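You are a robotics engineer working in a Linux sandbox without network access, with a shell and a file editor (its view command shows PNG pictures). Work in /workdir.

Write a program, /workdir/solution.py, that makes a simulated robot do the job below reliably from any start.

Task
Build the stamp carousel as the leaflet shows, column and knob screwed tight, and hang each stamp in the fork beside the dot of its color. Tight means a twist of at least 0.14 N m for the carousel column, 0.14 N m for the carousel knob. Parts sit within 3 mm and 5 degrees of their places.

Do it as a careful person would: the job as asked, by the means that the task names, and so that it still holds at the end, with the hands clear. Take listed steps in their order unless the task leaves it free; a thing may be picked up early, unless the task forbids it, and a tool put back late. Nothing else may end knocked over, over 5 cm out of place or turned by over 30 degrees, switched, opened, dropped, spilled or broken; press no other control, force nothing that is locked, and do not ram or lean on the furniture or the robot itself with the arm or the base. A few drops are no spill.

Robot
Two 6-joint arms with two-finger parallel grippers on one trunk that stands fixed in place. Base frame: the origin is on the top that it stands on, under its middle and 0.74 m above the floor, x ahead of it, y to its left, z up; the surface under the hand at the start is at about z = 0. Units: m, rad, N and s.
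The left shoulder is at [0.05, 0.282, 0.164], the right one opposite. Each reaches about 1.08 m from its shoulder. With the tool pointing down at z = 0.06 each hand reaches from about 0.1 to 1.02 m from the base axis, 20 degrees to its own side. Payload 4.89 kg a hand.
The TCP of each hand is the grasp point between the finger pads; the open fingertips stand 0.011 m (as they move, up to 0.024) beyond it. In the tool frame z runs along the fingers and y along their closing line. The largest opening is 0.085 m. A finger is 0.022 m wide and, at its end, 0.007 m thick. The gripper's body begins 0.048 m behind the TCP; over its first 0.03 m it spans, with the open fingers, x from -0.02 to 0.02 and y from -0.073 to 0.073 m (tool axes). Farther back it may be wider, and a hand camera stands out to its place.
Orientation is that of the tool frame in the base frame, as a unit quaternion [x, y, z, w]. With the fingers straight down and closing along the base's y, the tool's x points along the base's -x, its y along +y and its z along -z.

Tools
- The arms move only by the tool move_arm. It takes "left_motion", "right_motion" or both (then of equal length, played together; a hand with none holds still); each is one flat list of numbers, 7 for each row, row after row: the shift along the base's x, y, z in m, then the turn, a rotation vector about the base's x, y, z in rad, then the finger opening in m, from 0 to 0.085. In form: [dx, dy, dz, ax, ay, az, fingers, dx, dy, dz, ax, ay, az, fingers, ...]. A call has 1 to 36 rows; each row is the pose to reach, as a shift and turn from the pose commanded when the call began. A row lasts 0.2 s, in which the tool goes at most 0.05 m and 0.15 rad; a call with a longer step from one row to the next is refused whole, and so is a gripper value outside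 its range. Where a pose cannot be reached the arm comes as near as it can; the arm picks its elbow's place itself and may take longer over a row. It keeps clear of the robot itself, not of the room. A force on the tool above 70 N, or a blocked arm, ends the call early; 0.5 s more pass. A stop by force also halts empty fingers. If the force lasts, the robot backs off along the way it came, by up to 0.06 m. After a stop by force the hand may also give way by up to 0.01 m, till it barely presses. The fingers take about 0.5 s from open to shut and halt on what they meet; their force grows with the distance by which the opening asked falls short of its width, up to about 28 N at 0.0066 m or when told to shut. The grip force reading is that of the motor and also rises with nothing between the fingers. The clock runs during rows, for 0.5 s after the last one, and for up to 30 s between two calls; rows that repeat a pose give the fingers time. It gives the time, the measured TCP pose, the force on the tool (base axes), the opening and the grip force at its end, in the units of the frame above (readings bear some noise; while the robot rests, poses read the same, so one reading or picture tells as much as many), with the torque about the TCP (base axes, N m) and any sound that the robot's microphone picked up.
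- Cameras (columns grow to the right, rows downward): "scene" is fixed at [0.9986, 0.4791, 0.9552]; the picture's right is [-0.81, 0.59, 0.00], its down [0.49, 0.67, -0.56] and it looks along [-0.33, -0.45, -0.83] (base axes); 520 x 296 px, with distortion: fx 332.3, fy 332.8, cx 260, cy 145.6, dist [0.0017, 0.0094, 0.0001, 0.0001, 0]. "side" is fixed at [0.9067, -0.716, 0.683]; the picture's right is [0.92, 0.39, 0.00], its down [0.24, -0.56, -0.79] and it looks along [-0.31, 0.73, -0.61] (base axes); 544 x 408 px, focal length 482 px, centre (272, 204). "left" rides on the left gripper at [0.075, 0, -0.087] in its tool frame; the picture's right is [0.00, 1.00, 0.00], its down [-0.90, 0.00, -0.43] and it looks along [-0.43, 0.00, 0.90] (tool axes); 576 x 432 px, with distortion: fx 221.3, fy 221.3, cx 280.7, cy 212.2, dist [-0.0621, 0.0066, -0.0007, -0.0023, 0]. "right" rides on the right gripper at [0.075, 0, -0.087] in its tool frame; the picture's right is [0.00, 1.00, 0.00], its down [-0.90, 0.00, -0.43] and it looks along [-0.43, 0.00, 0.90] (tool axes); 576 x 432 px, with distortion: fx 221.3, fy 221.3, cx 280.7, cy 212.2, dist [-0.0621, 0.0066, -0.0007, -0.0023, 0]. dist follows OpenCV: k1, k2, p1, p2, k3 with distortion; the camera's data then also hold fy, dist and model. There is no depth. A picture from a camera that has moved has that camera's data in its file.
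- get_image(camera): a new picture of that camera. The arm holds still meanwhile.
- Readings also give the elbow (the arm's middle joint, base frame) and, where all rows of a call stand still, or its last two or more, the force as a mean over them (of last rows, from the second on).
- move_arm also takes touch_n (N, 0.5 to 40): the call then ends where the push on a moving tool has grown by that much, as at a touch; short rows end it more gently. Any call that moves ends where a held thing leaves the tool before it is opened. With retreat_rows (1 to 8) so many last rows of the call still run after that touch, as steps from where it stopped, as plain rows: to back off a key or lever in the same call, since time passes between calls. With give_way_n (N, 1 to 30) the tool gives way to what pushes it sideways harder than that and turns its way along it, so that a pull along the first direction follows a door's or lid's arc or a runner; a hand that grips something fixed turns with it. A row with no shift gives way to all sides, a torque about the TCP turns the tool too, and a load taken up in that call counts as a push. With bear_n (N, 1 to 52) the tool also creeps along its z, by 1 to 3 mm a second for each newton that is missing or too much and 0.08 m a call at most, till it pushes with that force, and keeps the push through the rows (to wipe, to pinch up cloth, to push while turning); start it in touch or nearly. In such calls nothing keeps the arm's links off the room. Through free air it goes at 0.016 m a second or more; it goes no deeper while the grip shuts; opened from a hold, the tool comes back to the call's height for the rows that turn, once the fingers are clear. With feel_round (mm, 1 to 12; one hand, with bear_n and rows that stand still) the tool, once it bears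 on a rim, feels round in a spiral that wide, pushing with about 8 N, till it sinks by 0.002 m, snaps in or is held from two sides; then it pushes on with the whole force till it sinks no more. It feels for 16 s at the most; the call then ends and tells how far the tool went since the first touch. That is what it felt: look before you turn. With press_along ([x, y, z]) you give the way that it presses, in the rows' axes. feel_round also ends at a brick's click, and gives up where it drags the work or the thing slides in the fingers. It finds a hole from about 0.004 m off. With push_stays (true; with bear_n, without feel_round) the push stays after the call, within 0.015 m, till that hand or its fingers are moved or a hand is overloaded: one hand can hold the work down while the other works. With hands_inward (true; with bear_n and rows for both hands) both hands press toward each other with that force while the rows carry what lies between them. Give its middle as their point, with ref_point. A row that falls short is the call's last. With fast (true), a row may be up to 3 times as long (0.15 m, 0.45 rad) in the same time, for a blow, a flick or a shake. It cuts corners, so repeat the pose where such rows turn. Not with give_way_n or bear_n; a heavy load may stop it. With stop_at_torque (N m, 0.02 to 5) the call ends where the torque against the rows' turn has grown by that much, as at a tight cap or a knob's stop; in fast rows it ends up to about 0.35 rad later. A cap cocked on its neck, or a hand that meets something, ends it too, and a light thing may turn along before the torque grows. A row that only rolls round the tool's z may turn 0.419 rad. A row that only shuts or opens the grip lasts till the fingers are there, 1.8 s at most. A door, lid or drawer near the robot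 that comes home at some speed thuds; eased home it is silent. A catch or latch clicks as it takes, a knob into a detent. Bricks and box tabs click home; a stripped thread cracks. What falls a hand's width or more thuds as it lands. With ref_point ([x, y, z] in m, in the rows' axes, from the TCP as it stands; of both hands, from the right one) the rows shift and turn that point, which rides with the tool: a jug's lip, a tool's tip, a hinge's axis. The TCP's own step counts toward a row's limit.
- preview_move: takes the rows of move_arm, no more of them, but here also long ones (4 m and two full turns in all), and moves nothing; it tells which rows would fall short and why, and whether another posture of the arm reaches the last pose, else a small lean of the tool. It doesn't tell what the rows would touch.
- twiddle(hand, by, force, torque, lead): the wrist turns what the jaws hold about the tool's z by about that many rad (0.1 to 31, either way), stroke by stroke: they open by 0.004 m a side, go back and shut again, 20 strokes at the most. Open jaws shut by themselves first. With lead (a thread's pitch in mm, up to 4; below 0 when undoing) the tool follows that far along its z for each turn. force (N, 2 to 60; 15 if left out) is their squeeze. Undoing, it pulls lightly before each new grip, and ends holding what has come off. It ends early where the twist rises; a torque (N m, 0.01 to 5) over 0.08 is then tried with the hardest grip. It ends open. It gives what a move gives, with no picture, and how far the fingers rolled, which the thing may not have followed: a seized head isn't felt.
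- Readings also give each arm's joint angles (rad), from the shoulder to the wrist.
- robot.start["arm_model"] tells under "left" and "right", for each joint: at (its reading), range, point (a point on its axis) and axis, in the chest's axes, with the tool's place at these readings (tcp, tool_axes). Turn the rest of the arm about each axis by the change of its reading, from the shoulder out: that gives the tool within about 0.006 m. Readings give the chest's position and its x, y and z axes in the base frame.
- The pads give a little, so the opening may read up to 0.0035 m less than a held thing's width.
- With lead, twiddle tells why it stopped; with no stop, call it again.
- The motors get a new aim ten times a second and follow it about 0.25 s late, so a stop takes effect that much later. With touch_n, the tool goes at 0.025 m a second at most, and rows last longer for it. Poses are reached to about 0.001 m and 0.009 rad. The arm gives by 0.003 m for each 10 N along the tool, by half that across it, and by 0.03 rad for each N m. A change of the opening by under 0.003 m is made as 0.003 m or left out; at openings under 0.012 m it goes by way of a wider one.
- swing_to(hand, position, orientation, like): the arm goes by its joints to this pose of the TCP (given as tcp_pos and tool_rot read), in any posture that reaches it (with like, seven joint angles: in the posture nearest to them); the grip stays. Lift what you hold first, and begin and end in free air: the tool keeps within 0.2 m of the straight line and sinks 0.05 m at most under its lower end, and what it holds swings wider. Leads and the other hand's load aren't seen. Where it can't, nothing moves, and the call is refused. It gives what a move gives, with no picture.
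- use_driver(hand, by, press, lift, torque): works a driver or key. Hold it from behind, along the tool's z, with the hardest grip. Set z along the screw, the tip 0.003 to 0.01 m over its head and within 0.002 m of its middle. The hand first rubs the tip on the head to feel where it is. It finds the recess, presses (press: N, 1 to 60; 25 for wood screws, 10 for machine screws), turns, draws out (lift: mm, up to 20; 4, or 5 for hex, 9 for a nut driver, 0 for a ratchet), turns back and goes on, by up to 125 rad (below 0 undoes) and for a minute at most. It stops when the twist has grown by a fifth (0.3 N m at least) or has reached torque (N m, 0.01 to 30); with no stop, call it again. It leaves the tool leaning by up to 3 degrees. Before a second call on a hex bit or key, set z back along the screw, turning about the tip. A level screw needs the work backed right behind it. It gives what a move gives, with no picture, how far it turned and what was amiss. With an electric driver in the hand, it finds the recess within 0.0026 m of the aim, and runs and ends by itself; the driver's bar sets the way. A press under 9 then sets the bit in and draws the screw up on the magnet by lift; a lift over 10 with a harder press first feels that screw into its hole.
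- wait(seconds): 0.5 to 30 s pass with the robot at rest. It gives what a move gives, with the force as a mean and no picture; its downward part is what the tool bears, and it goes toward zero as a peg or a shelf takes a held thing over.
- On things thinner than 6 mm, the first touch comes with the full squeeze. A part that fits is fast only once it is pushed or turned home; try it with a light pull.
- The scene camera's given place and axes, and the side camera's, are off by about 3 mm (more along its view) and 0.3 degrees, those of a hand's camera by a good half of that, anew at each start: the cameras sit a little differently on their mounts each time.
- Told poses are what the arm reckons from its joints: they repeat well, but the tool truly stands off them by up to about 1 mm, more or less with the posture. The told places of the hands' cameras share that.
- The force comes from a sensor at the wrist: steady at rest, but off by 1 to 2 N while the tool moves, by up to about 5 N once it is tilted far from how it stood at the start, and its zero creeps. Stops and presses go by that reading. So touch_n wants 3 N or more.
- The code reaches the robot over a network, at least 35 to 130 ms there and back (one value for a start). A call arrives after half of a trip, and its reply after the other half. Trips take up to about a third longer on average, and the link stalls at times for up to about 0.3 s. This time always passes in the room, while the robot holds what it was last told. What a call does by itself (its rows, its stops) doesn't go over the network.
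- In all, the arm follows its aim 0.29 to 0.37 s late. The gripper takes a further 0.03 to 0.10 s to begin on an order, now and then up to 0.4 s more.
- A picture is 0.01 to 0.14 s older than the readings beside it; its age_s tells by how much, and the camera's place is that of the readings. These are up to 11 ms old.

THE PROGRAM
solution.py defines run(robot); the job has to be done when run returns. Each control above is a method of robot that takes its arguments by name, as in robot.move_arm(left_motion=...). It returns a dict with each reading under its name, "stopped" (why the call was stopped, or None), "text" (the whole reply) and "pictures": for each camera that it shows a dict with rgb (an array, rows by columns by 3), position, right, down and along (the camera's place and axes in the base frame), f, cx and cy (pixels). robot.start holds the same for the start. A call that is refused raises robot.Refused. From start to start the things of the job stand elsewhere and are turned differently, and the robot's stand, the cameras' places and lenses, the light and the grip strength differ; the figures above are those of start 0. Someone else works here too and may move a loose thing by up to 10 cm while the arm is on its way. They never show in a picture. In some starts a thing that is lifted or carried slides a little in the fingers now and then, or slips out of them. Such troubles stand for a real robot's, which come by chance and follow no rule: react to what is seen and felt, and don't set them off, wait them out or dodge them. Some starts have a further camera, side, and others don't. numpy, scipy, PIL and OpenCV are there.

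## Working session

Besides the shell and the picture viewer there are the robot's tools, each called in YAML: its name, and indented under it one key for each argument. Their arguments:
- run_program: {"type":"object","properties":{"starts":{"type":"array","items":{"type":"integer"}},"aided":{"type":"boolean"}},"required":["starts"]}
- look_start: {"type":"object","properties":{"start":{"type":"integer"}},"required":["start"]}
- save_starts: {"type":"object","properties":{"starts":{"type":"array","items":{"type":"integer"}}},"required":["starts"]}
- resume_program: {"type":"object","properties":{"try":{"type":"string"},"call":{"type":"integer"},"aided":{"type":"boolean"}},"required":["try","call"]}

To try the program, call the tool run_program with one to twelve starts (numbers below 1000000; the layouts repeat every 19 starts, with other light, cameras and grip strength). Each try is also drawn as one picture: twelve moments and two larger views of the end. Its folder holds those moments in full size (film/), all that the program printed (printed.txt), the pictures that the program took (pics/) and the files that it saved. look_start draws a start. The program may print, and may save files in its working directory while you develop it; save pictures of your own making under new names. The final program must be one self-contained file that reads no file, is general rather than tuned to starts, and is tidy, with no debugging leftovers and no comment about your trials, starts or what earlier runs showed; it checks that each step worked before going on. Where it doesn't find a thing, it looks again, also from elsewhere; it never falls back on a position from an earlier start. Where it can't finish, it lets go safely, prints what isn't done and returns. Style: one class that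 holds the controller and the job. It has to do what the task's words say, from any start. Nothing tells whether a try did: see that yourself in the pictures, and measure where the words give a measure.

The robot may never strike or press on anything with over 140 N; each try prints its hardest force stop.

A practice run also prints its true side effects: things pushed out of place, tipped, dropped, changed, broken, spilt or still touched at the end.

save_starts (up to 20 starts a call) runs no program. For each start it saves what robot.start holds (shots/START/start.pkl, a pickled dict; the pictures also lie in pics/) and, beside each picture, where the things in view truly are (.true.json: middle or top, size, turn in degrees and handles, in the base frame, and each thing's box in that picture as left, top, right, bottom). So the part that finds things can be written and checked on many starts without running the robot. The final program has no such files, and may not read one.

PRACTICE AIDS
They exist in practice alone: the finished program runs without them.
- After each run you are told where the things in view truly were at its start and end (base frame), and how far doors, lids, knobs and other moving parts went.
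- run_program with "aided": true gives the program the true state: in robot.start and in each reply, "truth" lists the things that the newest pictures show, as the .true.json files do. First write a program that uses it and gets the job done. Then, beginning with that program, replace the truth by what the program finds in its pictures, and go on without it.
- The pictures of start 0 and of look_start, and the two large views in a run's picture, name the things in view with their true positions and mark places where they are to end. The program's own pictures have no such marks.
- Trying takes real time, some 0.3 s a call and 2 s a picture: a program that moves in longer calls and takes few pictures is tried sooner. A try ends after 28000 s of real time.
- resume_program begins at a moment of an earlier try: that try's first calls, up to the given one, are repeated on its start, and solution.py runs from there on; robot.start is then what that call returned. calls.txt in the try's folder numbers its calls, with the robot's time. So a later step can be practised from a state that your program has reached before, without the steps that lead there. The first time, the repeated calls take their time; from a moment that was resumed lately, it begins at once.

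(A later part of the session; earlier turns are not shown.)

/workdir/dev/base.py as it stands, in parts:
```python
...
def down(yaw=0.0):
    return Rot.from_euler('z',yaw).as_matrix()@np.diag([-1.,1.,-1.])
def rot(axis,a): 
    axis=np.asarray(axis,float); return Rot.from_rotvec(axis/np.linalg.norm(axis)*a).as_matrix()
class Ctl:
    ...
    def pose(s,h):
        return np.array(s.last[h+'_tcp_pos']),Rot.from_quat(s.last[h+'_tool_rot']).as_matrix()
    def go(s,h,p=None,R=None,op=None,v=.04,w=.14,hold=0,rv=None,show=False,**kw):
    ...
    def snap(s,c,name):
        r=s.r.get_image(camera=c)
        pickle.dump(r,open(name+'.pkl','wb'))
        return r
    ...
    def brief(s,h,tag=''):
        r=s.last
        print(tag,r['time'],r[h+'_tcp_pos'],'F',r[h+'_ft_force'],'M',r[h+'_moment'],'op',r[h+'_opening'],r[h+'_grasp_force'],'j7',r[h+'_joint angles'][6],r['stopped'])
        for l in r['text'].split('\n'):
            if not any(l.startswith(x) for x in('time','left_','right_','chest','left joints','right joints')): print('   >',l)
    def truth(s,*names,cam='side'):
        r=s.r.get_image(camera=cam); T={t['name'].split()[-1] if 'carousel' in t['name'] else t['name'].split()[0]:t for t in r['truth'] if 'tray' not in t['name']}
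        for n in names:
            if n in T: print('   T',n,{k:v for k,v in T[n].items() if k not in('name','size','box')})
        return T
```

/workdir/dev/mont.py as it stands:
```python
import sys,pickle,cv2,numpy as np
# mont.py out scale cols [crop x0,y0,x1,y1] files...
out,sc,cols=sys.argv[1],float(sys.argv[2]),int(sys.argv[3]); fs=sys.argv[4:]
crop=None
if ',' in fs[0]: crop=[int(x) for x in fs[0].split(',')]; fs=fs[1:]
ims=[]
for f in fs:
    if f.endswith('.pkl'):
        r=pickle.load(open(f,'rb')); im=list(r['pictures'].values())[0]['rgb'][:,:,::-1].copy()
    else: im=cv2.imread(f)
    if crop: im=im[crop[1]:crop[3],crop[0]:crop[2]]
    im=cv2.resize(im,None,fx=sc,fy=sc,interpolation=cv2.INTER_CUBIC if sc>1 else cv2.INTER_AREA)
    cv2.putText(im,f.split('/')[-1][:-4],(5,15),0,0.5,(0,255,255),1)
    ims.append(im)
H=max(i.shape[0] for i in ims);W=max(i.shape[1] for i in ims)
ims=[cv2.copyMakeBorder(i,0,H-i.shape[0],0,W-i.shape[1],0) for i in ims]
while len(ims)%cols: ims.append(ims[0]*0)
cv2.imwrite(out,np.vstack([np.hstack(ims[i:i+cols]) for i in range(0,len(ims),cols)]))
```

View /workdir/pics/a.png

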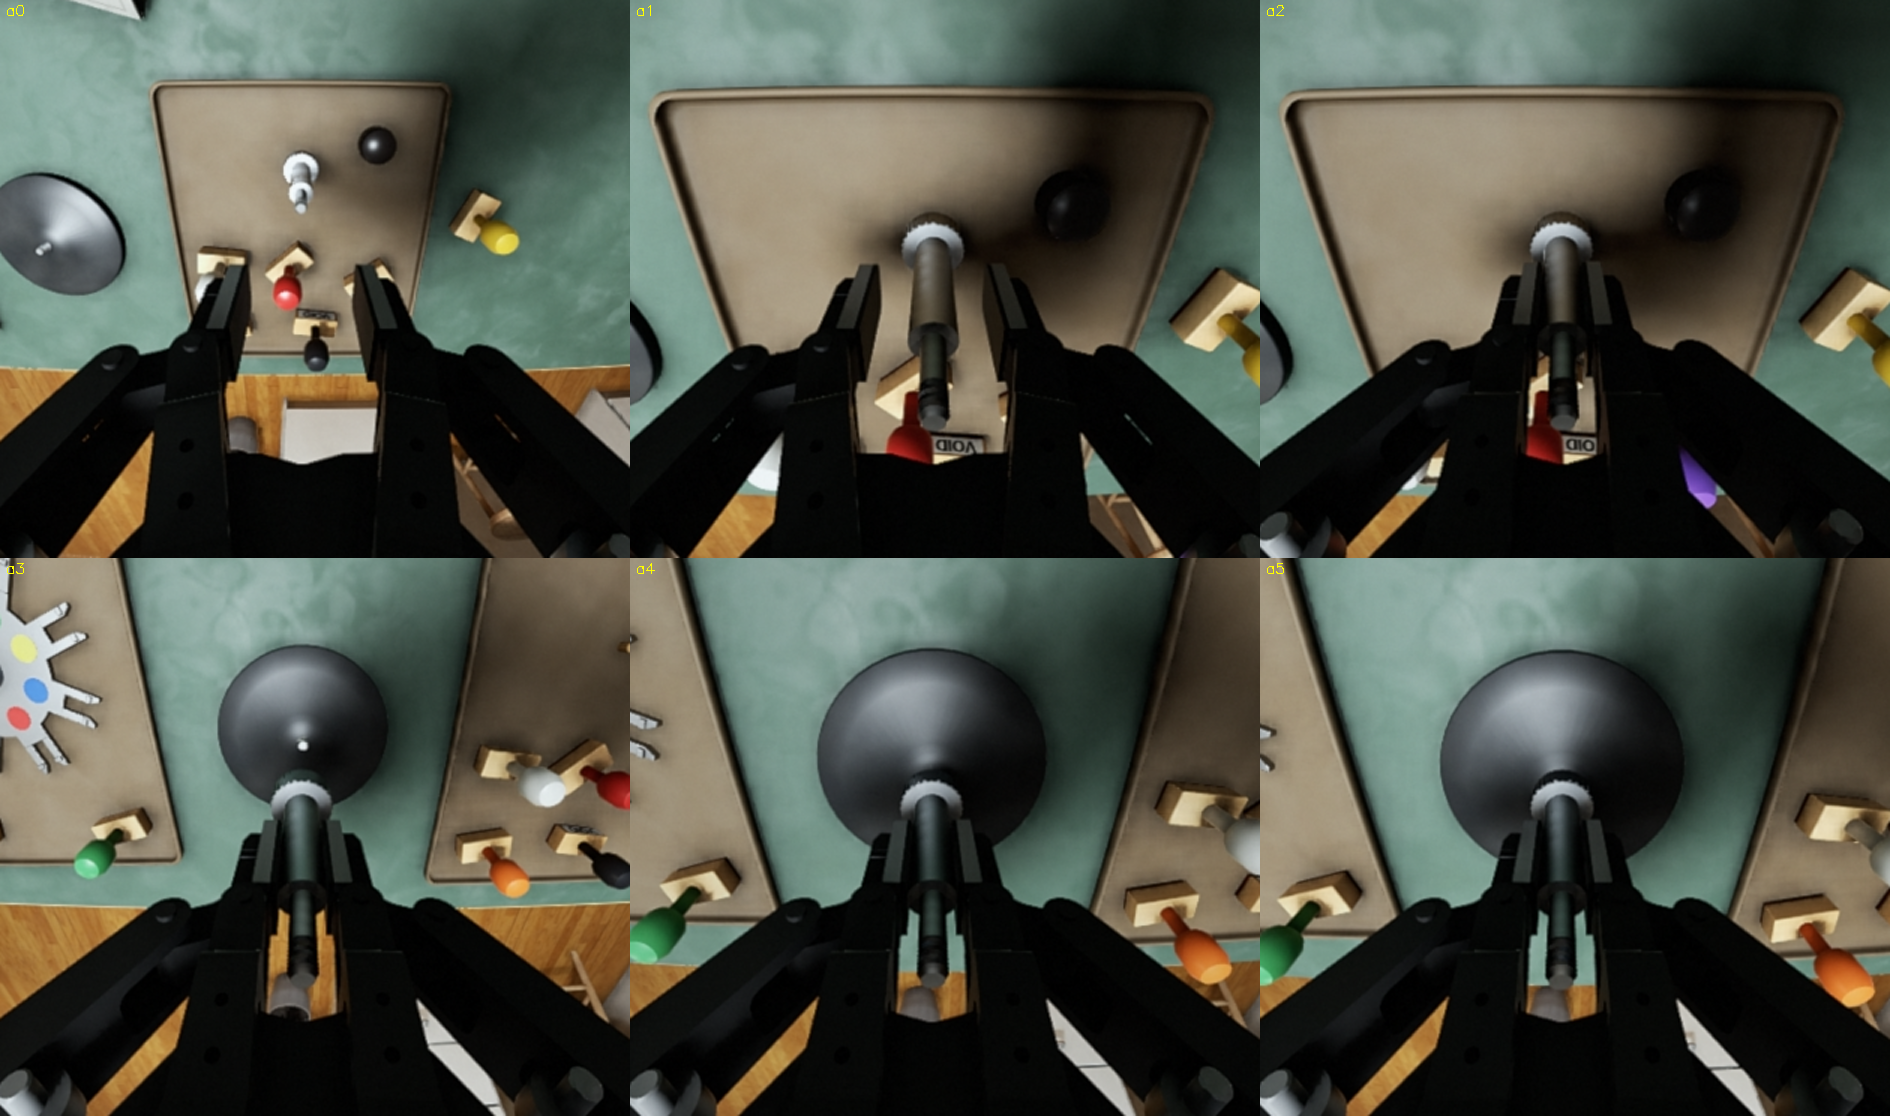

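```bash
cd /workdir; cat dev/base.py > solution.py; cat >> solution.py <<'E'
def run(robot):
    robot.start=robot.wait(seconds=.5)
    c=Ctl(robot); h='left'
    c.go(h,op=0,hold=2); c.brief(h,'grip')
    for i in range(8):
        c.go(h,rv=[0,0,-.03],hold=3); print(c.last['left_moment'],c.last['left_joint angles'][6],c.last['left_ft_force']); 
        if i%2: c.truth('column','foot')
    c.go(h,op=.04,hold=2)
    p,_=c.pose(h); c.go(h,p+[0,0,.15]); c.go(h,[.5,.35,.25],down())
    h='right'
    c.go(h,[.493,-.175,.15],down(),op=.045); c.snap(h,'b0')
    c.go(h,[.493,-.175,.045]); 
    c.go(h,[.493,-.175,.02],touch_n=4); c.brief(h,'tips on disc')
    p,_=c.pose(h); c.go(h,p+[0,0,.004]); c.snap(h,'b1')
    c.go(h,op=0,hold=2); c.brief(h,'grip'); c.snap(h,'b2')
    z0=c.pose(h)[0][2]
    c.go(h,[.493,-.175,.18],hold=3); c.brief(h,'lift'); c.truth('wheel')
    c.go(h,[.544,.062,.18]); c.snap(h,'b3')
    c.go(h,[.544,.062,z0+.118],hold=3); c.brief(h,'above');c.snap(h,'b4'); c.truth('wheel','column')
    c.go(h,[.544,.062,z0+.08],touch_n=4); c.brief(h,'touch'); c.truth('wheel','column')
E
```

```text
(no output)
```

resume_program:
  try: "006_start4"
  call: 24
  aided: true

```text
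start 4: the program ran to its end; ended at 197 s after 34 calls; force stops 0; side effects: carousel wheel is still touched; picture: runs/007_start4/film.png
truly, at the start (base frame, m): carousel foot middle [0.546, 0.061, 0.016], turned 80.0 degrees; carousel wheel middle [0.493, -0.175, 0.012], turned 112.0 degrees; paid stamp middle [0.568, 0.289, 0.038], turned 133.0 degrees; copy stamp middle [0.631, -0.241, 0.038], turned 80.0 degrees; draft stamp middle [0.518, 0.46, 0.034], turned 157.0 degrees; posted stamp middle [0.626, -0.096, 0.038], turned 107.0 degrees; entered stamp middle [0.565, 0.225, 0.038], turned 84.0 degrees; overdue stamp middle [0.645, 0.225, 0.038], turned 100.0 degrees; filed stamp middle [0.586, 0.366, 0.038], turned 126.0 degrees; void stamp middle [0.641, 0.315, 0.038], turned -97.0 degrees; carousel column middle [0.475, 0.3, 0.052], turned 90.0 degrees; carousel knob middle [0.455, 0.363, 0.014], turned -22.0 degrees; stamp tray middle [0.55, 0.3, 0.007], turned 90.0 degrees; wheel tray middle [0.528, -0.174, 0.006], turned 92.0 degrees; carousel leaflet middle [0.211, 0.007, 0.133], turned 74.0 degrees
truly, at the end (base frame, m): carousel foot middle [0.543, 0.063, 0.016], turned 76.0 degrees; carousel wheel middle [0.545, 0.062, 0.125], turned 112.0 degrees; paid stamp middle [0.568, 0.289, 0.038], turned 133.0 degrees; copy stamp middle [0.631, -0.241, 0.038], turned 80.0 degrees; draft stamp middle [0.518, 0.46, 0.034], turned 157.0 degrees; posted stamp middle [0.626, -0.096, 0.038], turned 107.0 degrees; entered stamp middle [0.565, 0.225, 0.038], turned 84.0 degrees; overdue stamp middle [0.645, 0.225, 0.038], turned 100.0 degrees; filed stamp middle [0.586, 0.366, 0.038], turned 126.0 degrees; void stamp middle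 [0.641, 0.315, 0.038], turned -97.0 degrees; carousel column middle [0.543, 0.063, 0.069], turned 94.0 degrees; carousel knob middle [0.455, 0.363, 0.014], turned -22.0 degrees; stamp tray middle [0.55, 0.3, 0.007], turned 90.0 degrees; wheel tray middle [0.528, -0.174, 0.006], turned 92.0 degrees; carousel leaflet middle [0.211, 0.007, 0.133], turned 74.0 degrees
0.8]
[0.05, -0.05, 0.09] -0.543 [-0.2, -1.6, 0.2]
   T column {'centre': [0.544, 0.062, 0.069], 'yaw': 94.0, 'tilt': 0, 'foot_top_z': [0.02, 0.117]}
   T foot {'centre': [0.544, 0.062, 0.016], 'yaw': 77.0, 'tilt': 0, 'foot_top_z': [0.0, 0.031]}
[0.08, -0.08, 0.13] -0.578 [-1.1, -4.7, -0.4]
[0.08, -0.14, 0.1] -0.611 [-1.2, -0.7, 0.6]
   T column {'centre': [0.543, 0.062, 0.069], 'yaw': 94.0, 'tilt': 0, 'foot_top_z': [0.02, 0.117]}
   T foot {'centre': [0.543, 0.062, 0.016], 'yaw': 76.0, 'tilt': 0, 'foot_top_z': [0.0, 0.031]}
[0.08, 0.09, 0.12] -0.637 [-1.6, -3.1, 0.8]
[0.11, -0.02, 0.08] -0.668 [-0.9, -5.2, -0.6]
   T column {'centre': [0.543, 0.063, 0.069], 'yaw': 94.0, 'tilt': 0, 'foot_top_z': [0.02, 0.117]}
   T foot {'centre': [0.543, 0.063, 0.016], 'yaw': 76.0, 'tilt': 0, 'foot_top_z': [0.0, 0.031]}
tips on disc 186.2 [0.4934, -0.1753, 0.0309] F [-0.1, -0.2, -0.1] M [0.03, -0.01, 0.02] op 0.0452 0.5 j7 0.239 stopped in row 1 (right hand): the force on the tool changed by as much as was asked; the commanded pose now lies on the row's line, as far along as the tool got
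   > stopped in row 1 (right hand): the force on the tool changed by as much as was asked; the commanded pose now lies on the row's line, as far along as the tool got
grip 189.0 [0.4934, -0.1752, 0.035] F [0.4, 0.0, 0.0] M [0.07, 0.07, 0.03] op 0.0261 23.8 j7 0.241 None
lift 191.3 [0.4925, -0.175, 0.1797] F [-0.1, 0.2, -1.9] M [-0.04, -0.02, 0.0] op 0.0261 23.7 j7 0.241 None
   T wheel {'centre': [0.493, -0.175, 0.157], 'yaw': 112.0, 'tilt': 0, 'foot_top_z': [0.149, 0.165]}
above 195.3 [0.5447, 0.0619, 0.153] F [0.4, -0.1, -1.9] M [0.0, 0.06, 0.01] op 0.0261 23.9 j7 0.585 None
   T wheel {'centre': [0.545, 0.061, 0.13], 'yaw': 112.0, 'tilt': 0, 'foot_top_z': [0.122, 0.138]}
   T column {'centre': [0.543, 0.063, 0.069], 'yaw': 94.0, 'tilt': 0, 'foot_top_z': [0.02, 0.117]}
touch 196.7 [0.5447, 0.0618, 0.1477] F [0.1, -0.3, -1.3] M [0.02, 0.02, 0.01] op 0.0261 23.8 j7 0.585 stopped in row 1 (right hand): the force on the tool changed by as much as was asked; the commanded pose now lies on the row's line, as far along as the tool got
   > stopped in row 1 (right hand): the force on the tool changed by as much as was asked; the commanded pose now lies on the row's line, as far along as the tool got
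   T wheel {'centre': [0.545, 0.062, 0.125], 'yaw': 112.0, 'tilt': 0, 'foot_top_z': [0.116, 0.133]}
   T column {'centre': [0.543, 0.063, 0.069], 'yaw': 94.0, 'tilt': 0, 'foot_top_z': [0.02, 0.117]}
```

```bash
cd /workdir; R=$(ls -d runs/* | tail -1); cat $R/printed.txt; tail -3 $R/calls.txt
```

```text
grip 162.1 [0.5434, 0.0622, 0.0792] F [-1.1, -0.2, 0.5] M [0.08, -0.07, 0.0] op 0.016 23.8 j7 -0.424 None
[-0.02, -0.07, 0.04] -0.457 [-2.7, -2.0, 0.5]
[0.11, 0.0, 0.13] -0.483 [0.1, -1.2, -0.1]
   T column {'centre': [0.544, 0.062, 0.069], 'yaw': 94.0, 'tilt': 0, 'foot_top_z': [0.02, 0.117]}
   T foot {'centre': [0.544, 0.062, 0.016], 'yaw': 77.0, 'tilt': 0, 'foot_top_z': [0.0, 0.031]}
[0.12, -0.08, 0.11] -0.518 [-2.3, -3.9, 0.8]
[0.05, -0.05, 0.09] -0.543 [-0.2, -1.6, 0.2]
   T column {'centre': [0.544, 0.062, 0.069], 'yaw': 94.0, 'tilt': 0, 'foot_top_z': [0.02, 0.117]}
   T foot {'centre': [0.544, 0.062, 0.016], 'yaw': 77.0, 'tilt': 0, 'foot_top_z': [0.0, 0.031]}
[0.08, -0.08, 0.13] -0.578 [-1.1, -4.7, -0.4]
[0.08, -0.14, 0.1] -0.611 [-1.2, -0.7, 0.6]
   T column {'centre': [0.543, 0.062, 0.069], 'yaw': 94.0, 'tilt': 0, 'foot_top_z': [0.02, 0.117]}
   T foot {'centre': [0.543, 0.062, 0.016], 'yaw': 76.0, 'tilt': 0, 'foot_top_z': [0.0, 0.031]}
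[0.08, 0.09, 0.12] -0.637 [-1.6, -3.1, 0.8]
[0.11, -0.02, 0.08] -0.668 [-0.9, -5.2, -0.6]
   T column {'centre': [0.543, 0.063, 0.069], 'yaw': 94.0, 'tilt': 0, 'foot_top_z': [0.02, 0.117]}
   T foot {'centre': [0.543, 0.063, 0.016], 'yaw': 76.0, 'tilt': 0, 'foot_top_z': [0.0, 0.031]}
tips on disc 186.2 [0.4934, -0.1753, 0.0309] F [-0.1, -0.2, -0.1] M [0.03, -0.01, 0.02] op 0.0452 0.5 j7 0.239 stopped in row 1 (right hand): the force on the tool changed by as much as was asked; the commanded pose now lies on the row's line, as far along as the tool got
   > stopped in row 1 (right hand): the force on the tool changed by as much as was asked; the commanded pose now lies on the row's line, as far along as the tool got
grip 189.0 [0.4934, -0.1752, 0.035] F [0.4, 0.0, 0.0] M [0.07, 0.07, 0.03] op 0.0261 23.8 j7 0.241 None
lift 191.3 [0.4925, -0.175, 0.1797] F [-0.1, 0.2, -1.9] M [-0.04, -0.02, 0.0] op 0.0261 23.7 j7 0.241 None
   T wheel {'centre': [0.493, -0.175, 0.157], 'yaw': 112.0, 'tilt': 0, 'foot_top_z': [0.149, 0.165]}
above 195.3 [0.5447, 0.0619, 0.153] F [0.4, -0.1, -1.9] M [0.0, 0.06, 0.01] op 0.0261 23.9 j7 0.585 None
   T wheel {'centre': [0.545, 0.061, 0.13], 'yaw': 112.0, 'tilt': 0, 'foot_top_z': [0.122, 0.138]}
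   T column {'centre': [0.543, 0.063, 0.069], 'yaw': 94.0, 'tilt': 0, 'foot_top_z': [0.02, 0.117]}
touch 196.7 [0.5447, 0.0618, 0.1477] F [0.1, -0.3, -1.3] M [0.02, 0.02, 0.01] op 0.0261 23.8 j7 0.585 stopped in row 1 (right hand): the force on the tool changed by as much as was asked; the commanded pose now lies on the row's line, as far along as the tool got
   > stopped in row 1 (right hand): the force on the tool changed by as much as was asked; the commanded pose now lies on the row's line, as far along as the tool got
   T wheel {'centre': [0.545, 0.062, 0.125], 'yaw': 112.0, 'tilt': 0, 'foot_top_z': [0.116, 0.133]}
   T column {'centre': [0.543, 0.063, 0.069], 'yaw': 94.0, 'tilt': 0, 'foot_top_z': [0.02, 0.117]}
56 195.4 s get_image
57 196.7 s move_arm
58 196.8 s get_image
```

```bash
cd /workdir
cat dev/base.py > solution.py; cat >> solution.py <<'E'
def run(robot):
    robot.start=robot.wait(seconds=.5)
    c=Ctl(robot); h='left'
    def M(n=6):
        a=[]
        for i in range(n):
            c.last=robot.wait(seconds=.5); a.append(c.last['left_moment']+c.last['left_ft_force'])
        return np.array(a)
    p,_=c.pose(h); c.go(h,p+[0,0,.1],op=.05); c.go(h,R=down(np.radians(-30)))
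    psi=np.radians(-30); b=np.radians(32)
    R=rot([0,0,1],psi)@rot([0,1,0],-b)@down()
    A=np.array([.544,.062,0]); tcp=A+[0,0,.0225]-R@np.array([.011,0,.0235])
    c.go(h,tcp-R[:,2]*.07+[0,0,.03],R); c.go(h,tcp-R[:,2]*.05,R); c.snap(h,'c0')
    c.go(h,tcp,R,touch_n=5); c.brief(h,'at'); c.snap(h,'c1')
    a=M(10); print(a); z=a.mean(0)
    c.go(h,op=0,hold=2); c.brief(h,'grip'); c.snap(h,'c2'); c.snap('side','c3')
    for i in range(12):
        p,_=c.pose(h)
        c.go(h,rv=[0,0,-.03],hold=1,ref_point=[float(x) for x in (A[0]-p[0],A[1]-p[1],0)]); a=M(4)-z; p,R=c.pose(h)
        t=a[:,2]+(p[0]-A[0])*a[:,4]-(p[1]-A[1])*a[:,3]
        T=c.truth(cam='left')
        print(i,np.round(t,3),np.round(a.mean(0),2),round(np.degrees(np.arctan2(-R[1,0],-R[0,0])),1),[(T[k]['yaw'],T[k]['centre']) for k in('column','foot') if k in T],[l for l in c.last['text'].split('\n') if 'sound' in l])
E
```

```text
(no output)
```

resume_program:
  try: "006_start4"
  call: 24
  aided: true

```text
start 4: the program ran to its end; ended at 248 s after 93 calls; force stops 0; side effects: carousel column is still touched; picture: runs/008_start4/film.png
truly, at the start (base frame, m): carousel foot middle [0.546, 0.061, 0.016], turned 80.0 degrees; carousel wheel middle [0.493, -0.175, 0.012], turned 112.0 degrees; paid stamp middle [0.568, 0.289, 0.038], turned 133.0 degrees; copy stamp middle [0.631, -0.241, 0.038], turned 80.0 degrees; draft stamp middle [0.518, 0.46, 0.034], turned 157.0 degrees; posted stamp middle [0.626, -0.096, 0.038], turned 107.0 degrees; entered stamp middle [0.565, 0.225, 0.038], turned 84.0 degrees; overdue stamp middle [0.645, 0.225, 0.038], turned 100.0 degrees; filed stamp middle [0.586, 0.366, 0.038], turned 126.0 degrees; void stamp middle [0.641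, 0.315, 0.038], turned -97.0 degrees; carousel column middle [0.475, 0.3, 0.052], turned 90.0 degrees; carousel knob middle [0.455, 0.363, 0.014], turned -22.0 degrees; stamp tray middle [0.55, 0.3, 0.007], turned 90.0 degrees; wheel tray middle [0.528, -0.174, 0.006], turned 92.0 degrees; carousel leaflet middle [0.211, 0.007, 0.133], turned 74.0 degrees
truly, at the end (base frame, m): carousel foot middle [0.544, 0.062, 0.016], turned 76.0 degrees; carousel wheel middle [0.493, -0.175, 0.012], turned 112.0 degrees; paid stamp middle [0.568, 0.289, 0.038], turned 133.0 degrees; copy stamp middle [0.631, -0.241, 0.038], turned 80.0 degrees; draft stamp middle [0.518, 0.46, 0.034], turned 157.0 degrees; posted stamp middle [0.626, -0.096, 0.038], turned 107.0 degrees; entered stamp middle [0.565, 0.225, 0.038], turned 84.0 degrees; overdue stamp middle [0.645, 0.225, 0.038], turned 100.0 degrees; filed stamp middle [0.586, 0.366, 0.038], turned 126.0 degrees; void stamp middle [0.641, 0.315, 0.038], turned -97.0 degrees; carousel column middle [0.544, 0.062, 0.068], turned 87.0 degrees; carousel knob middle [0.455, 0.363, 0.014], turned -22.0 degrees; stamp tray middle [0.55, 0.3, 0.007], turned 90.0 degrees; wheel tray middle [0.528, -0.174, 0.006], turned 92.0 degrees; carousel leaflet middle [0.211, 0.007, 0.133], turned 74.0 degrees
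at 168.8 [0.542, 0.064, 0.048] F [-0.4, -1.8, 2.2] M [0.28, 0.08, 0.13] op 0.0499 0.0 j7 -0.127 None
[[ 0.3   0.06  0.16 -0.4  -2.    2.2 ]
 [ 0.29  0.08  0.13 -0.4  -1.7   2.3 ]
 [ 0.28  0.08  0.13 -0.4  -1.8   2.2 ]
 [ 0.26  0.06  0.12 -0.5  -1.6   2.3 ]
 [ 0.26  0.08  0.13 -0.4  -1.7   2.1 ]
 [ 0.27  0.1   0.11 -0.2  -1.7   2.1 ]
 [ 0.25  0.08  0.12 -0.5  -1.5   2.2 ]
 [ 0.27  0.05  0.13 -0.5  -1.7   2.1 ]
 [ 0.27  0.06  0.12 -0.5  -1.7   2.1 ]
 [ 0.3   0.08  0.14 -0.4  -2.    2.4 ]]
grip 181.3 [0.5416, 0.0637, 0.0481] F [0.4, -1.8, 2.1] M [0.23, 0.19, 0.08] op 0.0277 23.6 j7 -0.127 None
0 [0.151 0.121 0.111 0.101] [-0.09  0.08  0.12  0.4  -0.26 -0.43] -31.3 [(93.0, [0.544, 0.062, 0.069]), (77.0, [0.544, 0.062, 0.016])] []
1 [0.111 0.081 0.071 0.071] [-0.1   0.06  0.08  0.37 -0.29 -0.6 ] -33.2 [(92.0, [0.544, 0.062, 0.069]), (77.0, [0.544, 0.062, 0.016])] []
2 [0.163 0.153 0.153 0.133] [-0.01  0.04  0.15  0.1  -0.99 -0.78] -34.6 [(90.0, [0.544, 0.062, 0.068]), (77.0, [0.544, 0.062, 0.016])] []
3 [0.173 0.163 0.133 0.143] [ 0.   -0.01  0.15 -0.13 -0.74 -0.45] -36.6 [(89.0, [0.544, 0.062, 0.068]), (77.0, [0.544, 0.062, 0.016])] []
4 [0.163 0.133 0.143 0.153] [-0.05 -0.01  0.15 -0.3  -0.64 -0.8 ] -38.1 [(87.0, [0.544, 0.062, 0.068]), (77.0, [0.544, 0.062, 0.016])] []
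5 [0.203 0.213 0.183 0.203] [-0.01 -0.02  0.2   0.3  -1.34 -0.05] -39.8 [(87.0, [0.544, 0.062, 0.068]), (77.0, [0.544, 0.062, 0.016])] []
6 [0.184 0.204 0.214 0.184] [ 0.01 -0.05  0.19 -0.38 -1.11 -0.23] -41.5 [(87.0, [0.544, 0.062, 0.068]), (77.0, [0.544, 0.062, 0.016])] []
7 [0.153 0.174 0.174 0.154] [-0.02 -0.07  0.16 -0.03 -1.31 -0.9 ] -43.4 [(87.0, [0.544, 0.062, 0.068]), (77.0, [0.544, 0.062, 0.016])] []
8 [0.205 0.175 0.175 0.175] [ 0.04 -0.09  0.18 -0.7  -1.59 -0.93] -45.1 [(87.0, [0.544, 0.062, 0.068]), (77.0, [0.544, 0.062, 0.016])] []
9 [0.093 0.113 0.113 0.093] [-0.06  0.02  0.1   1.72 -2.64 -0.98] -46.9 [(87.0, [0.544, 0.062, 0.068]), (76.0, [0.544, 0.062, 0.016])] []
10 [0.124 0.123 0.104 0.084] [-0.11 -0.09  0.11  0.62 -2.04 -1.05] -48.5 [(87.0, [0.544, 0.062, 0.068]), (76.0, [0.544, 0.062, 0.016])] []
11 [0.124 0.104 0.104 0.104] [-0.12 -0.03  0.11  1.04 -2.86 -1.1 ] -50.3 [(87.0, [0.544, 0.062, 0.068]), (76.0, [0.544, 0.062, 0.016])] []
```

```bash
cd /workdir; R=$(ls -d runs/* | tail -1); head -14 $R/printed.txt;  python3 dev/mont.py pics/a.png 1.3 2 $R/c?.pkl
```

```text
at 168.8 [0.542, 0.064, 0.048] F [-0.4, -1.8, 2.2] M [0.28, 0.08, 0.13] op 0.0499 0.0 j7 -0.127 None
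[[ 0.3   0.06  0.16 -0.4  -2.    2.2 ]
 [ 0.29  0.08  0.13 -0.4  -1.7   2.3 ]
 [ 0.28  0.08  0.13 -0.4  -1.8   2.2 ]
 [ 0.26  0.06  0.12 -0.5  -1.6   2.3 ]
 [ 0.26  0.08  0.13 -0.4  -1.7   2.1 ]
 [ 0.27  0.1   0.11 -0.2  -1.7   2.1 ]
 [ 0.25  0.08  0.12 -0.5  -1.5   2.2 ]
 [ 0.27  0.05  0.13 -0.5  -1.7   2.1 ]
 [ 0.27  0.06  0.12 -0.5  -1.7   2.1 ]
 [ 0.3   0.08  0.14 -0.4  -2.    2.4 ]]
grip 181.3 [0.5416, 0.0637, 0.0481] F [0.4, -1.8, 2.1] M [0.23, 0.19, 0.08] op 0.0277 23.6 j7 -0.127 None
0 [0.151 0.121 0.111 0.101] [-0.09  0.08  0.12  0.4  -0.26 -0.43] -31.3 [(93.0, [0.544, 0.062, 0.069]), (77.0, [0.544, 0.062, 0.016])] []
1 [0.111 0.081 0.071 0.071] [-0.1   0.06  0.08  0.37 -0.29 -0.6 ] -33.2 [(92.0, [0.544, 0.062, 0.069]), (77.0, [0.544, 0.062, 0.016])] []
```

View /workdir/pics/a.png

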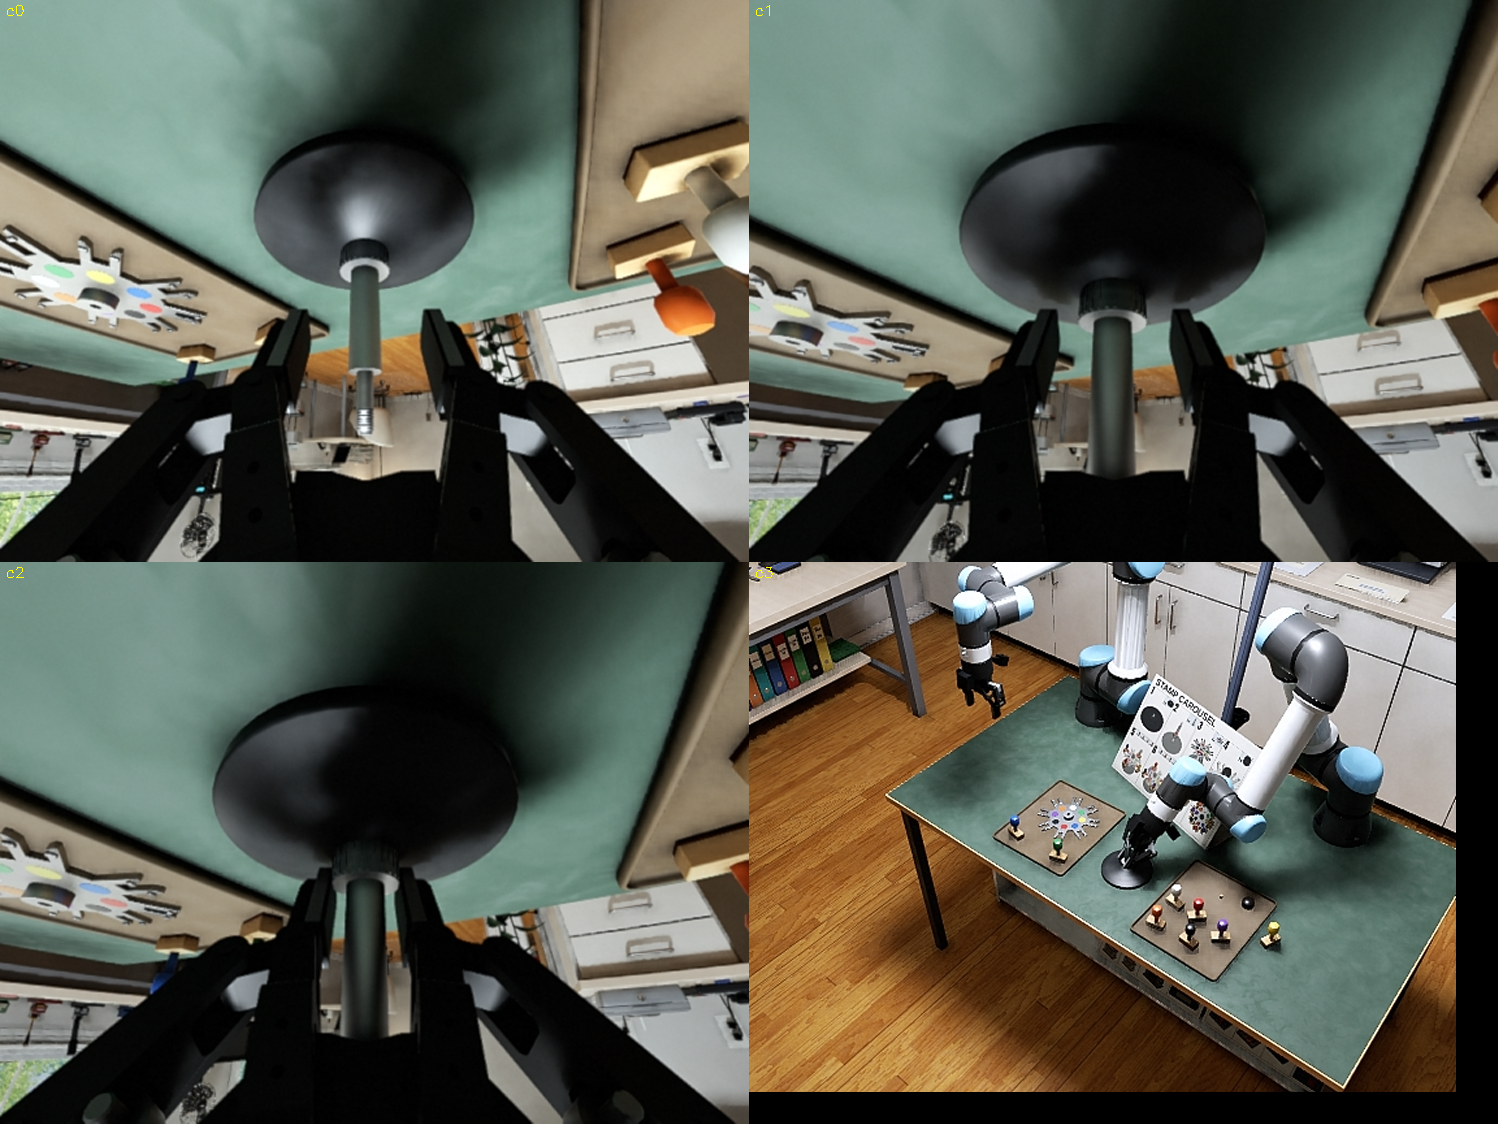

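```bash
cd /workdir
cat dev/base.py > solution.py; cat >> solution.py <<'E'
def run(robot):
    c=Ctl(robot)
    c.go('right',[.5,-.35,.37]); c.go('left',[.5,.35,.37])
    c.snap('scene','scene')
    for h,s in(('left',1),('right',-1)):
        for k,(x,y) in enumerate([(.48,.38),(.22,.14),(.42,.12),(.64,.14),(.62,.36)]):
            c.go(h,[x,s*y,.37],down(),v=.05); c.snap(h,f'{h}{k}')
        c.go(h,op=0,hold=3); print(h,c.last[h+'_grasp_force'],c.last[h+'_opening']); c.snap(h,h+'shut')
        c.go(h,[.45,s*.45,.37],v=.05)
E
```

```text
(no output)
```

run_program:
  starts: [13,20,21,22,23,24]
  aided: true

```text
start 13: the program ran to its end; ended at 30 s after 29 calls; force stops 0; side effects: stamp carousel leaflet is still touched; picture: runs/009_start13/film.png
truly, at the start (base frame, m): carousel foot middle [0.374, -0.038, 0.016], turned 25.0 degrees; carousel wheel middle [0.567, -0.196, 0.012], turned 163.0 degrees; paid stamp middle [0.244, 0.204, 0.038], turned 121.0 degrees; copy stamp middle [0.704, -0.13, 0.038], turned 131.0 degrees; draft stamp middle [0.262, 0.297, 0.038], turned 139.0 degrees; posted stamp middle [0.587, -0.043, 0.038], turned 158.0 degrees; entered stamp middle [0.311, 0.134, 0.038], turned 129.0 degrees; overdue stamp middle [0.368, 0.191, 0.038], turned 145.0 degrees; filed stamp middle [0.13, 0.295, 0.034], turned 137.0 degrees; void stamp middle [0.315, 0.244, 0.038], turned 137.0 degrees; carousel column middle [0.176, 0.138, 0.014], turned -94.0 degrees; carousel knob middle [0.064, 0.218, 0.01], turned -93.0 degrees; wheel tray middle [0.588, -0.168, 0.006], turned 143.0 degrees; carousel leaflet middle [0.176, -0.235, 0.133], turned 145.0 degrees; stamp tray middle [0.247, 0.177, 0.007], turned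 135.0 degrees
truly, at the end (base frame, m): carousel foot middle [0.374, -0.038, 0.016], turned 25.0 degrees; carousel wheel middle [0.567, -0.196, 0.012], turned 163.0 degrees; paid stamp middle [0.244, 0.204, 0.038], turned 121.0 degrees; copy stamp middle [0.704, -0.13, 0.038], turned 131.0 degrees; draft stamp middle [0.262, 0.297, 0.038], turned 139.0 degrees; posted stamp middle [0.587, -0.043, 0.038], turned 158.0 degrees; entered stamp middle [0.311, 0.134, 0.038], turned 129.0 degrees; overdue stamp middle [0.368, 0.191, 0.038], turned 145.0 degrees; filed stamp middle [0.13, 0.295, 0.034], turned 137.0 degrees; void stamp middle [0.315, 0.244, 0.038], turned 137.0 degrees; carousel column middle [0.176, 0.138, 0.014], turned -94.0 degrees; carousel knob middle [0.064, 0.218, 0.01], turned -93.0 degrees
left 33.0 0.0
right 34.4 0.0

start 20: the program ran to its end; ended at 28 s after 29 calls; force stops 0; side effects: none; picture: runs/009_start20/film.png
truly, at the start (base frame, m): carousel foot middle [0.469, 0.036, 0.016], turned 50.0 degrees; carousel wheel middle [0.517, -0.206, 0.012], turned 111.0 degrees; paid stamp middle [0.56, 0.303, 0.038], turned 100.0 degrees; copy stamp middle [0.653, -0.275, 0.038], turned 79.0 degrees; draft stamp middle [0.637, 0.382, 0.038], turned 97.0 degrees; posted stamp middle [0.652, -0.13, 0.038], turned 106.0 degrees; entered stamp middle [0.564, 0.228, 0.038], turned 87.0 degrees; overdue stamp middle [0.644, 0.232, 0.038], turned 103.0 degrees; filed stamp middle [0.588, 0.382, 0.038], turned 122.0 degrees; void stamp middle [0.625, 0.299, 0.038], turned -76.0 degrees; carousel column middle [0.456, 0.273, 0.014], turned -71.0 degrees; carousel knob middle [0.501, 0.366, 0.014], turned -65.0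 degrees; stamp tray middle [0.545, 0.303, 0.007], turned 93.0 degrees; wheel tray middle [0.552, -0.206, 0.006], turned 91.0 degrees; carousel leaflet middle [0.21, -0.036, 0.133], turned 102.0 degrees
truly, at the end (base frame, m): carousel foot middle [0.469, 0.036, 0.016], turned 50.0 degrees; carousel wheel middle [0.517, -0.206, 0.012], turned 111.0 degrees; paid stamp middle [0.56, 0.303, 0.038], turned 100.0 degrees; copy stamp middle [0.653, -0.275, 0.038], turned 79.0 degrees; draft stamp middle [0.637, 0.382, 0.038], turned 97.0 degrees; posted stamp middle [0.652, -0.13, 0.038], turned 106.0 degrees; entered stamp middle [0.564, 0.228, 0.038], turned 87.0 degrees; overdue stamp middle [0.644, 0.232, 0.038], turned 103.0 degrees; filed stamp middle [0.588, 0.382, 0.038], turned 122.0 degrees; void stamp middle [0.625, 0.299, 0.038], turned -76.0 degrees; carousel column middle [0.456, 0.273, 0.014], turned -71.0 degrees; carousel knob middle [0.501, 0.366, 0.014], turned -65.0 degrees; stamp tray middle [0.545, 0.303, 0.007], turned 93.0 degrees
left 19.8 0.0
right 19.0 0.0

start 21: the program ran to its end; ended at 32 s after 29 calls; force stops 0; side effects: none; picture: runs/009_start21/film.png
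truly, at the start (base frame, m): carousel foot middle [0.478, 0.022, 0.016], turned 19.0 degrees; carousel wheel middle [0.439, -0.246, 0.012], turned 122.0 degrees; paid stamp middle [0.515, 0.255, 0.038], turned 101.0 degrees; copy stamp middle [0.586, -0.288, 0.038], turned 90.0 degrees; draft stamp middle [0.59, 0.423, 0.034], turned 8.0 degrees; posted stamp middle [0.557, -0.146, 0.038], turned 117.0 degrees; entered stamp middle [0.52, 0.18, 0.038], turned 88.0 degrees; overdue stamp middle [0.599, 0.186, 0.038], turned 104.0 degrees; filed stamp middle [0.47, 0.287, 0.038], turned -89.0 degrees; void stamp middle [0.594, 0.261, 0.038], turned 96.0 degrees; carousel column middle [0.425, 0.249, 0.052], turned 94.0 degrees; carousel knob middle [0.427, 0.347, 0.014], turned -144.0 degrees; stamp tray middle [0.5, 0.254, 0.007], turned 94.0 degrees; wheel tray middle [0.474, -0.239, 0.006], turned 102.0 degrees
truly, at the end (base frame, m): carousel foot middle [0.478, 0.022, 0.016], turned 19.0 degrees; carousel wheel middle [0.439, -0.246, 0.012], turned 122.0 degrees; paid stamp middle [0.515, 0.255, 0.038], turned 101.0 degrees; copy stamp middle [0.586, -0.288, 0.038], turned 90.0 degrees; draft stamp middle [0.59, 0.423, 0.034], turned 8.0 degrees; posted stamp middle [0.557, -0.146, 0.038], turned 117.0 degrees; entered stamp middle [0.52, 0.18, 0.038], turned 88.0 degrees; overdue stamp middle [0.599, 0.186, 0.038], turned 104.0 degrees; filed stamp middle [0.47, 0.287, 0.038], turned -89.0 degrees; void stamp middle [0.594, 0.261, 0.038], turned 96.0 degrees; carousel column middle [0.425, 0.249, 0.052], turned 94.0 degrees; carousel knob middle [0.427, 0.347, 0.014], turned -144.0 degrees; stamp tray middle [0.5, 0.254, 0.007], turned 94.0 degrees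; wheel tray middle [0.474, -0.239, 0.006], turned 102.0 degrees
left 27.8 0.0
right 26.6 0.0

start 22: the program ran to its end; ended at 30 s after 29 calls; force stops 0; side effects: none; picture: runs/009_start22/film.png
truly, at the start (base frame, m): carousel foot middle [0.519, 0.061, 0.016], turned -179.0 degrees; carousel wheel middle [0.514, -0.21, 0.012], turned 114.0 degrees; paid stamp middle [0.565, 0.3, 0.038], turned 97.0 degrees; copy stamp middle [0.654, -0.27, 0.038], turned 82.0 degrees; draft stamp middle [0.643, 0.348, 0.038], turned -18.0 degrees; posted stamp middle [0.644, -0.126, 0.038], turned 109.0 degrees; entered stamp middle [0.565, 0.225, 0.038], turned 84.0 degrees; overdue stamp middle [0.645, 0.225, 0.038], turned 100.0 degrees; filed stamp middle [0.477, 0.468, 0.034], turned 115.0 degrees; void stamp middle [0.621, 0.292, 0.038], turned -17.0 degrees; carousel column middle [0.452, 0.318, 0.017], turned -171.0 degrees; carousel knob middle [0.498, 0.376, 0.014], turned -135.0 degrees; wheel tray middle [0.549, -0.207, 0.006], turned 94.0 degrees; stamp tray middle [0.55, 0.3, 0.007], turned 90.0 degrees
truly, at the end (base frame, m): carousel foot middle [0.519, 0.061, 0.016], turned -179.0 degrees; carousel wheel middle [0.514, -0.21, 0.012], turned 114.0 degrees; paid stamp middle [0.565, 0.3, 0.038], turned 97.0 degrees; copy stamp middle [0.654, -0.27, 0.038], turned 82.0 degrees; draft stamp middle [0.643, 0.348, 0.038], turned -18.0 degrees; posted stamp middle [0.644, -0.126, 0.038], turned 109.0 degrees; entered stamp middle [0.565, 0.225, 0.038], turned 84.0 degrees; overdue stamp middle [0.645, 0.225, 0.038], turned 100.0 degrees; filed stamp middle [0.477, 0.468, 0.034], turned 115.0 degrees; void stamp middle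 [0.621, 0.292, 0.038], turned -17.0 degrees; carousel column middle [0.452, 0.318, 0.017], turned -171.0 degrees; carousel knob middle [0.498, 0.376, 0.014], turned -135.0 degrees; stamp tray middle [0.55, 0.3, 0.007], turned 90.0 degrees
left 29.4 0.0
right 26.5 0.0

start 23: the program ran to its end; ended at 29 s after 29 calls; force stops 0; side effects: none; picture: runs/009_start23/film.png
truly, at the start (base frame, m): carousel foot middle [0.546, 0.061, 0.016], turned 80.0 degrees; carousel wheel middle [0.493, -0.175, 0.012], turned 112.0 degrees; paid stamp middle [0.568, 0.289, 0.038], turned 133.0 degrees; copy stamp middle [0.631, -0.241, 0.038], turned 80.0 degrees; draft stamp middle [0.518, 0.46, 0.034], turned 157.0 degrees; posted stamp middle [0.626, -0.096, 0.038], turned 107.0 degrees; entered stamp middle [0.565, 0.225, 0.038], turned 84.0 degrees; overdue stamp middle [0.645, 0.225, 0.038], turned 100.0 degrees; filed stamp middle [0.586, 0.366, 0.038], turned 126.0 degrees; void stamp middle [0.641, 0.315, 0.038], turned -97.0 degrees; carousel column middle [0.475, 0.3, 0.052], turned 90.0 degrees; carousel knob middle [0.455, 0.363, 0.014], turned -22.0 degrees; wheel tray middle [0.528, -0.174, 0.006], turned 92.0 degrees; stamp tray middle [0.55, 0.3, 0.007], turned 90.0 degrees
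truly, at the end (base frame, m): carousel foot middle [0.546, 0.061, 0.016], turned 80.0 degrees; carousel wheel middle [0.493, -0.175, 0.012], turned 112.0 degrees; paid stamp middle [0.568, 0.289, 0.038], turned 133.0 degrees; copy stamp middle [0.631, -0.241, 0.038], turned 80.0 degrees; draft stamp middle [0.518, 0.46, 0.034], turned 157.0 degrees; posted stamp middle [0.626, -0.096, 0.038], turned 107.0 degrees; entered stamp middle [0.565, 0.225, 0.038], turned 84.0 degrees; overdue stamp middle [0.645, 0.225, 0.038], turned 100.0 degrees; filed stamp middle [0.586, 0.366, 0.038], turned 126.0 degrees; void stamp middle [0.641, 0.315, 0.038], turned -97.0 degrees; carousel column middle [0.475, 0.3, 0.052], turned 90.0 degrees; carousel knob middle [0.455, 0.363, 0.014], turned -22.0 degrees; stamp tray middle [0.55, 0.3, 0.007], turned 90.0 degrees
left 29.4 0.0
right 35.8 0.0

start 24: the program ran to its end; ended at 31 s after 29 calls; force stops 0; side effects: none; picture: runs/009_start24/film.png
truly, at the start (base frame, m): carousel foot middle [0.542, 0.064, 0.016], turned -86.0 degrees; carousel wheel middle [0.506, -0.192, 0.012], turned 88.0 degrees; paid stamp middle [0.557, 0.29, 0.038], turned 94.0 degrees; copy stamp middle [0.605, -0.307, 0.038], turned 56.0 degrees; draft stamp middle [0.593, 0.37, 0.038], turned -7.0 degrees; posted stamp middle [0.659, -0.173, 0.038], turned 83.0 degrees; entered stamp middle [0.553, 0.215, 0.038], turned 81.0 degrees; overdue stamp middle [0.633, 0.211, 0.038], turned 97.0 degrees; filed stamp middle [0.529, 0.453, 0.034], turned 147.0 degrees; void stamp middle [0.625, 0.307, 0.038], turned 171.0 degrees; carousel column middle [0.502, 0.321, 0.014], turned 38.0 degrees; carousel knob middle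 [0.446, 0.461, 0.01], turned 165.0 degrees; wheel tray middle [0.538, -0.205, 0.006], turned 68.0 degrees; stamp tray middle [0.542, 0.291, 0.007], turned 87.0 degrees
truly, at the end (base frame, m): carousel foot middle [0.542, 0.064, 0.016], turned -86.0 degrees; carousel wheel middle [0.506, -0.192, 0.012], turned 88.0 degrees; paid stamp middle [0.557, 0.29, 0.038], turned 94.0 degrees; copy stamp middle [0.605, -0.307, 0.038], turned 56.0 degrees; draft stamp middle [0.593, 0.37, 0.038], turned -7.0 degrees; posted stamp middle [0.659, -0.173, 0.038], turned 83.0 degrees; entered stamp middle [0.553, 0.215, 0.038], turned 81.0 degrees; overdue stamp middle [0.633, 0.211, 0.038], turned 97.0 degrees; filed stamp middle [0.529, 0.453, 0.034], turned 147.0 degrees; void stamp middle [0.625, 0.307, 0.038], turned 171.0 degrees; carousel column middle [0.502, 0.321, 0.014], turned 38.0 degrees; carousel knob middle [0.446, 0.461, 0.01], turned 165.0 degrees; stamp tray middle [0.542, 0.291, 0.007], turned 87.0 degrees
left 30.2 0.0
right 30.1 0.0
```

```bash
cd /workdir; ls -ld --time-style=full-iso runs/* | tail -7; for d in $(ls -d runs/* | tail -6); do cat $d/printed.txt; done
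```

```text
drwxr-xr-x 4 agent agent 4096 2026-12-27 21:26:34.610391945 +0000 runs/008_start4
drwxr-xr-x 4 agent agent 4096 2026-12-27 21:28:16.454396241 +0000 runs/009_start13
drwxr-xr-x 4 agent agent 4096 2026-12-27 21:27:59.318395518 +0000 runs/009_start20
drwxr-xr-x 4 agent agent 4096 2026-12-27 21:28:10.286395981 +0000 runs/009_start21
drwxr-xr-x 4 agent agent 4096 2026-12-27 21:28:20.466396410 +0000 runs/009_start22
drwxr-xr-x 4 agent agent 4096 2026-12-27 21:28:01.606395615 +0000 runs/009_start23
drwxr-xr-x 4 agent agent 4096 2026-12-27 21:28:13.002396095 +0000 runs/009_start24
left 33.0 0.0
right 34.4 0.0
left 19.8 0.0
right 19.0 0.0
left 27.8 0.0
right 26.6 0.0
left 29.4 0.0
right 26.5 0.0
left 29.4 0.0
right 35.8 0.0
left 30.2 0.0
right 30.1 0.0
```

```bash
cd /workdir
cat dev/base.py > solution.py; cat >> solution.py <<'E'
def run(robot):
    robot.start=robot.wait(seconds=.5)
    c=Ctl(robot); h='left'
    c.last=robot.twiddle(hand=h,by=3,force=60,torque=.4,lead=1.25); c.brief(h,'tw'); c.truth('column','foot')
    c.last=robot.twiddle(hand=h,by=1,force=60); c.brief(h,'tw'); c.truth('column','foot')
    def M(n=6):
        a=[]
        for i in range(n):
            c.last=robot.move_arm(left_motion=[0,0,0,0,0,0,c.op[h]]); a.append(c.last['left_moment']+c.last['left_ft_force'])
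        return np.round(np.array(a).mean(0),3)
    c.op[h]=.025
    print(M())
    for w in (.02,.05,.14,.4):
        c.go(h,op=0,hold=2)
        print('shut',M())
        c.go(h,rv=[0,0,-.4],w=w); print(w,c.last['left_moment'],M()); c.truth('column','foot',cam='left')
        c.go(h,op=.025,hold=2); print('open',M())
E
```

```text
(no output)
```

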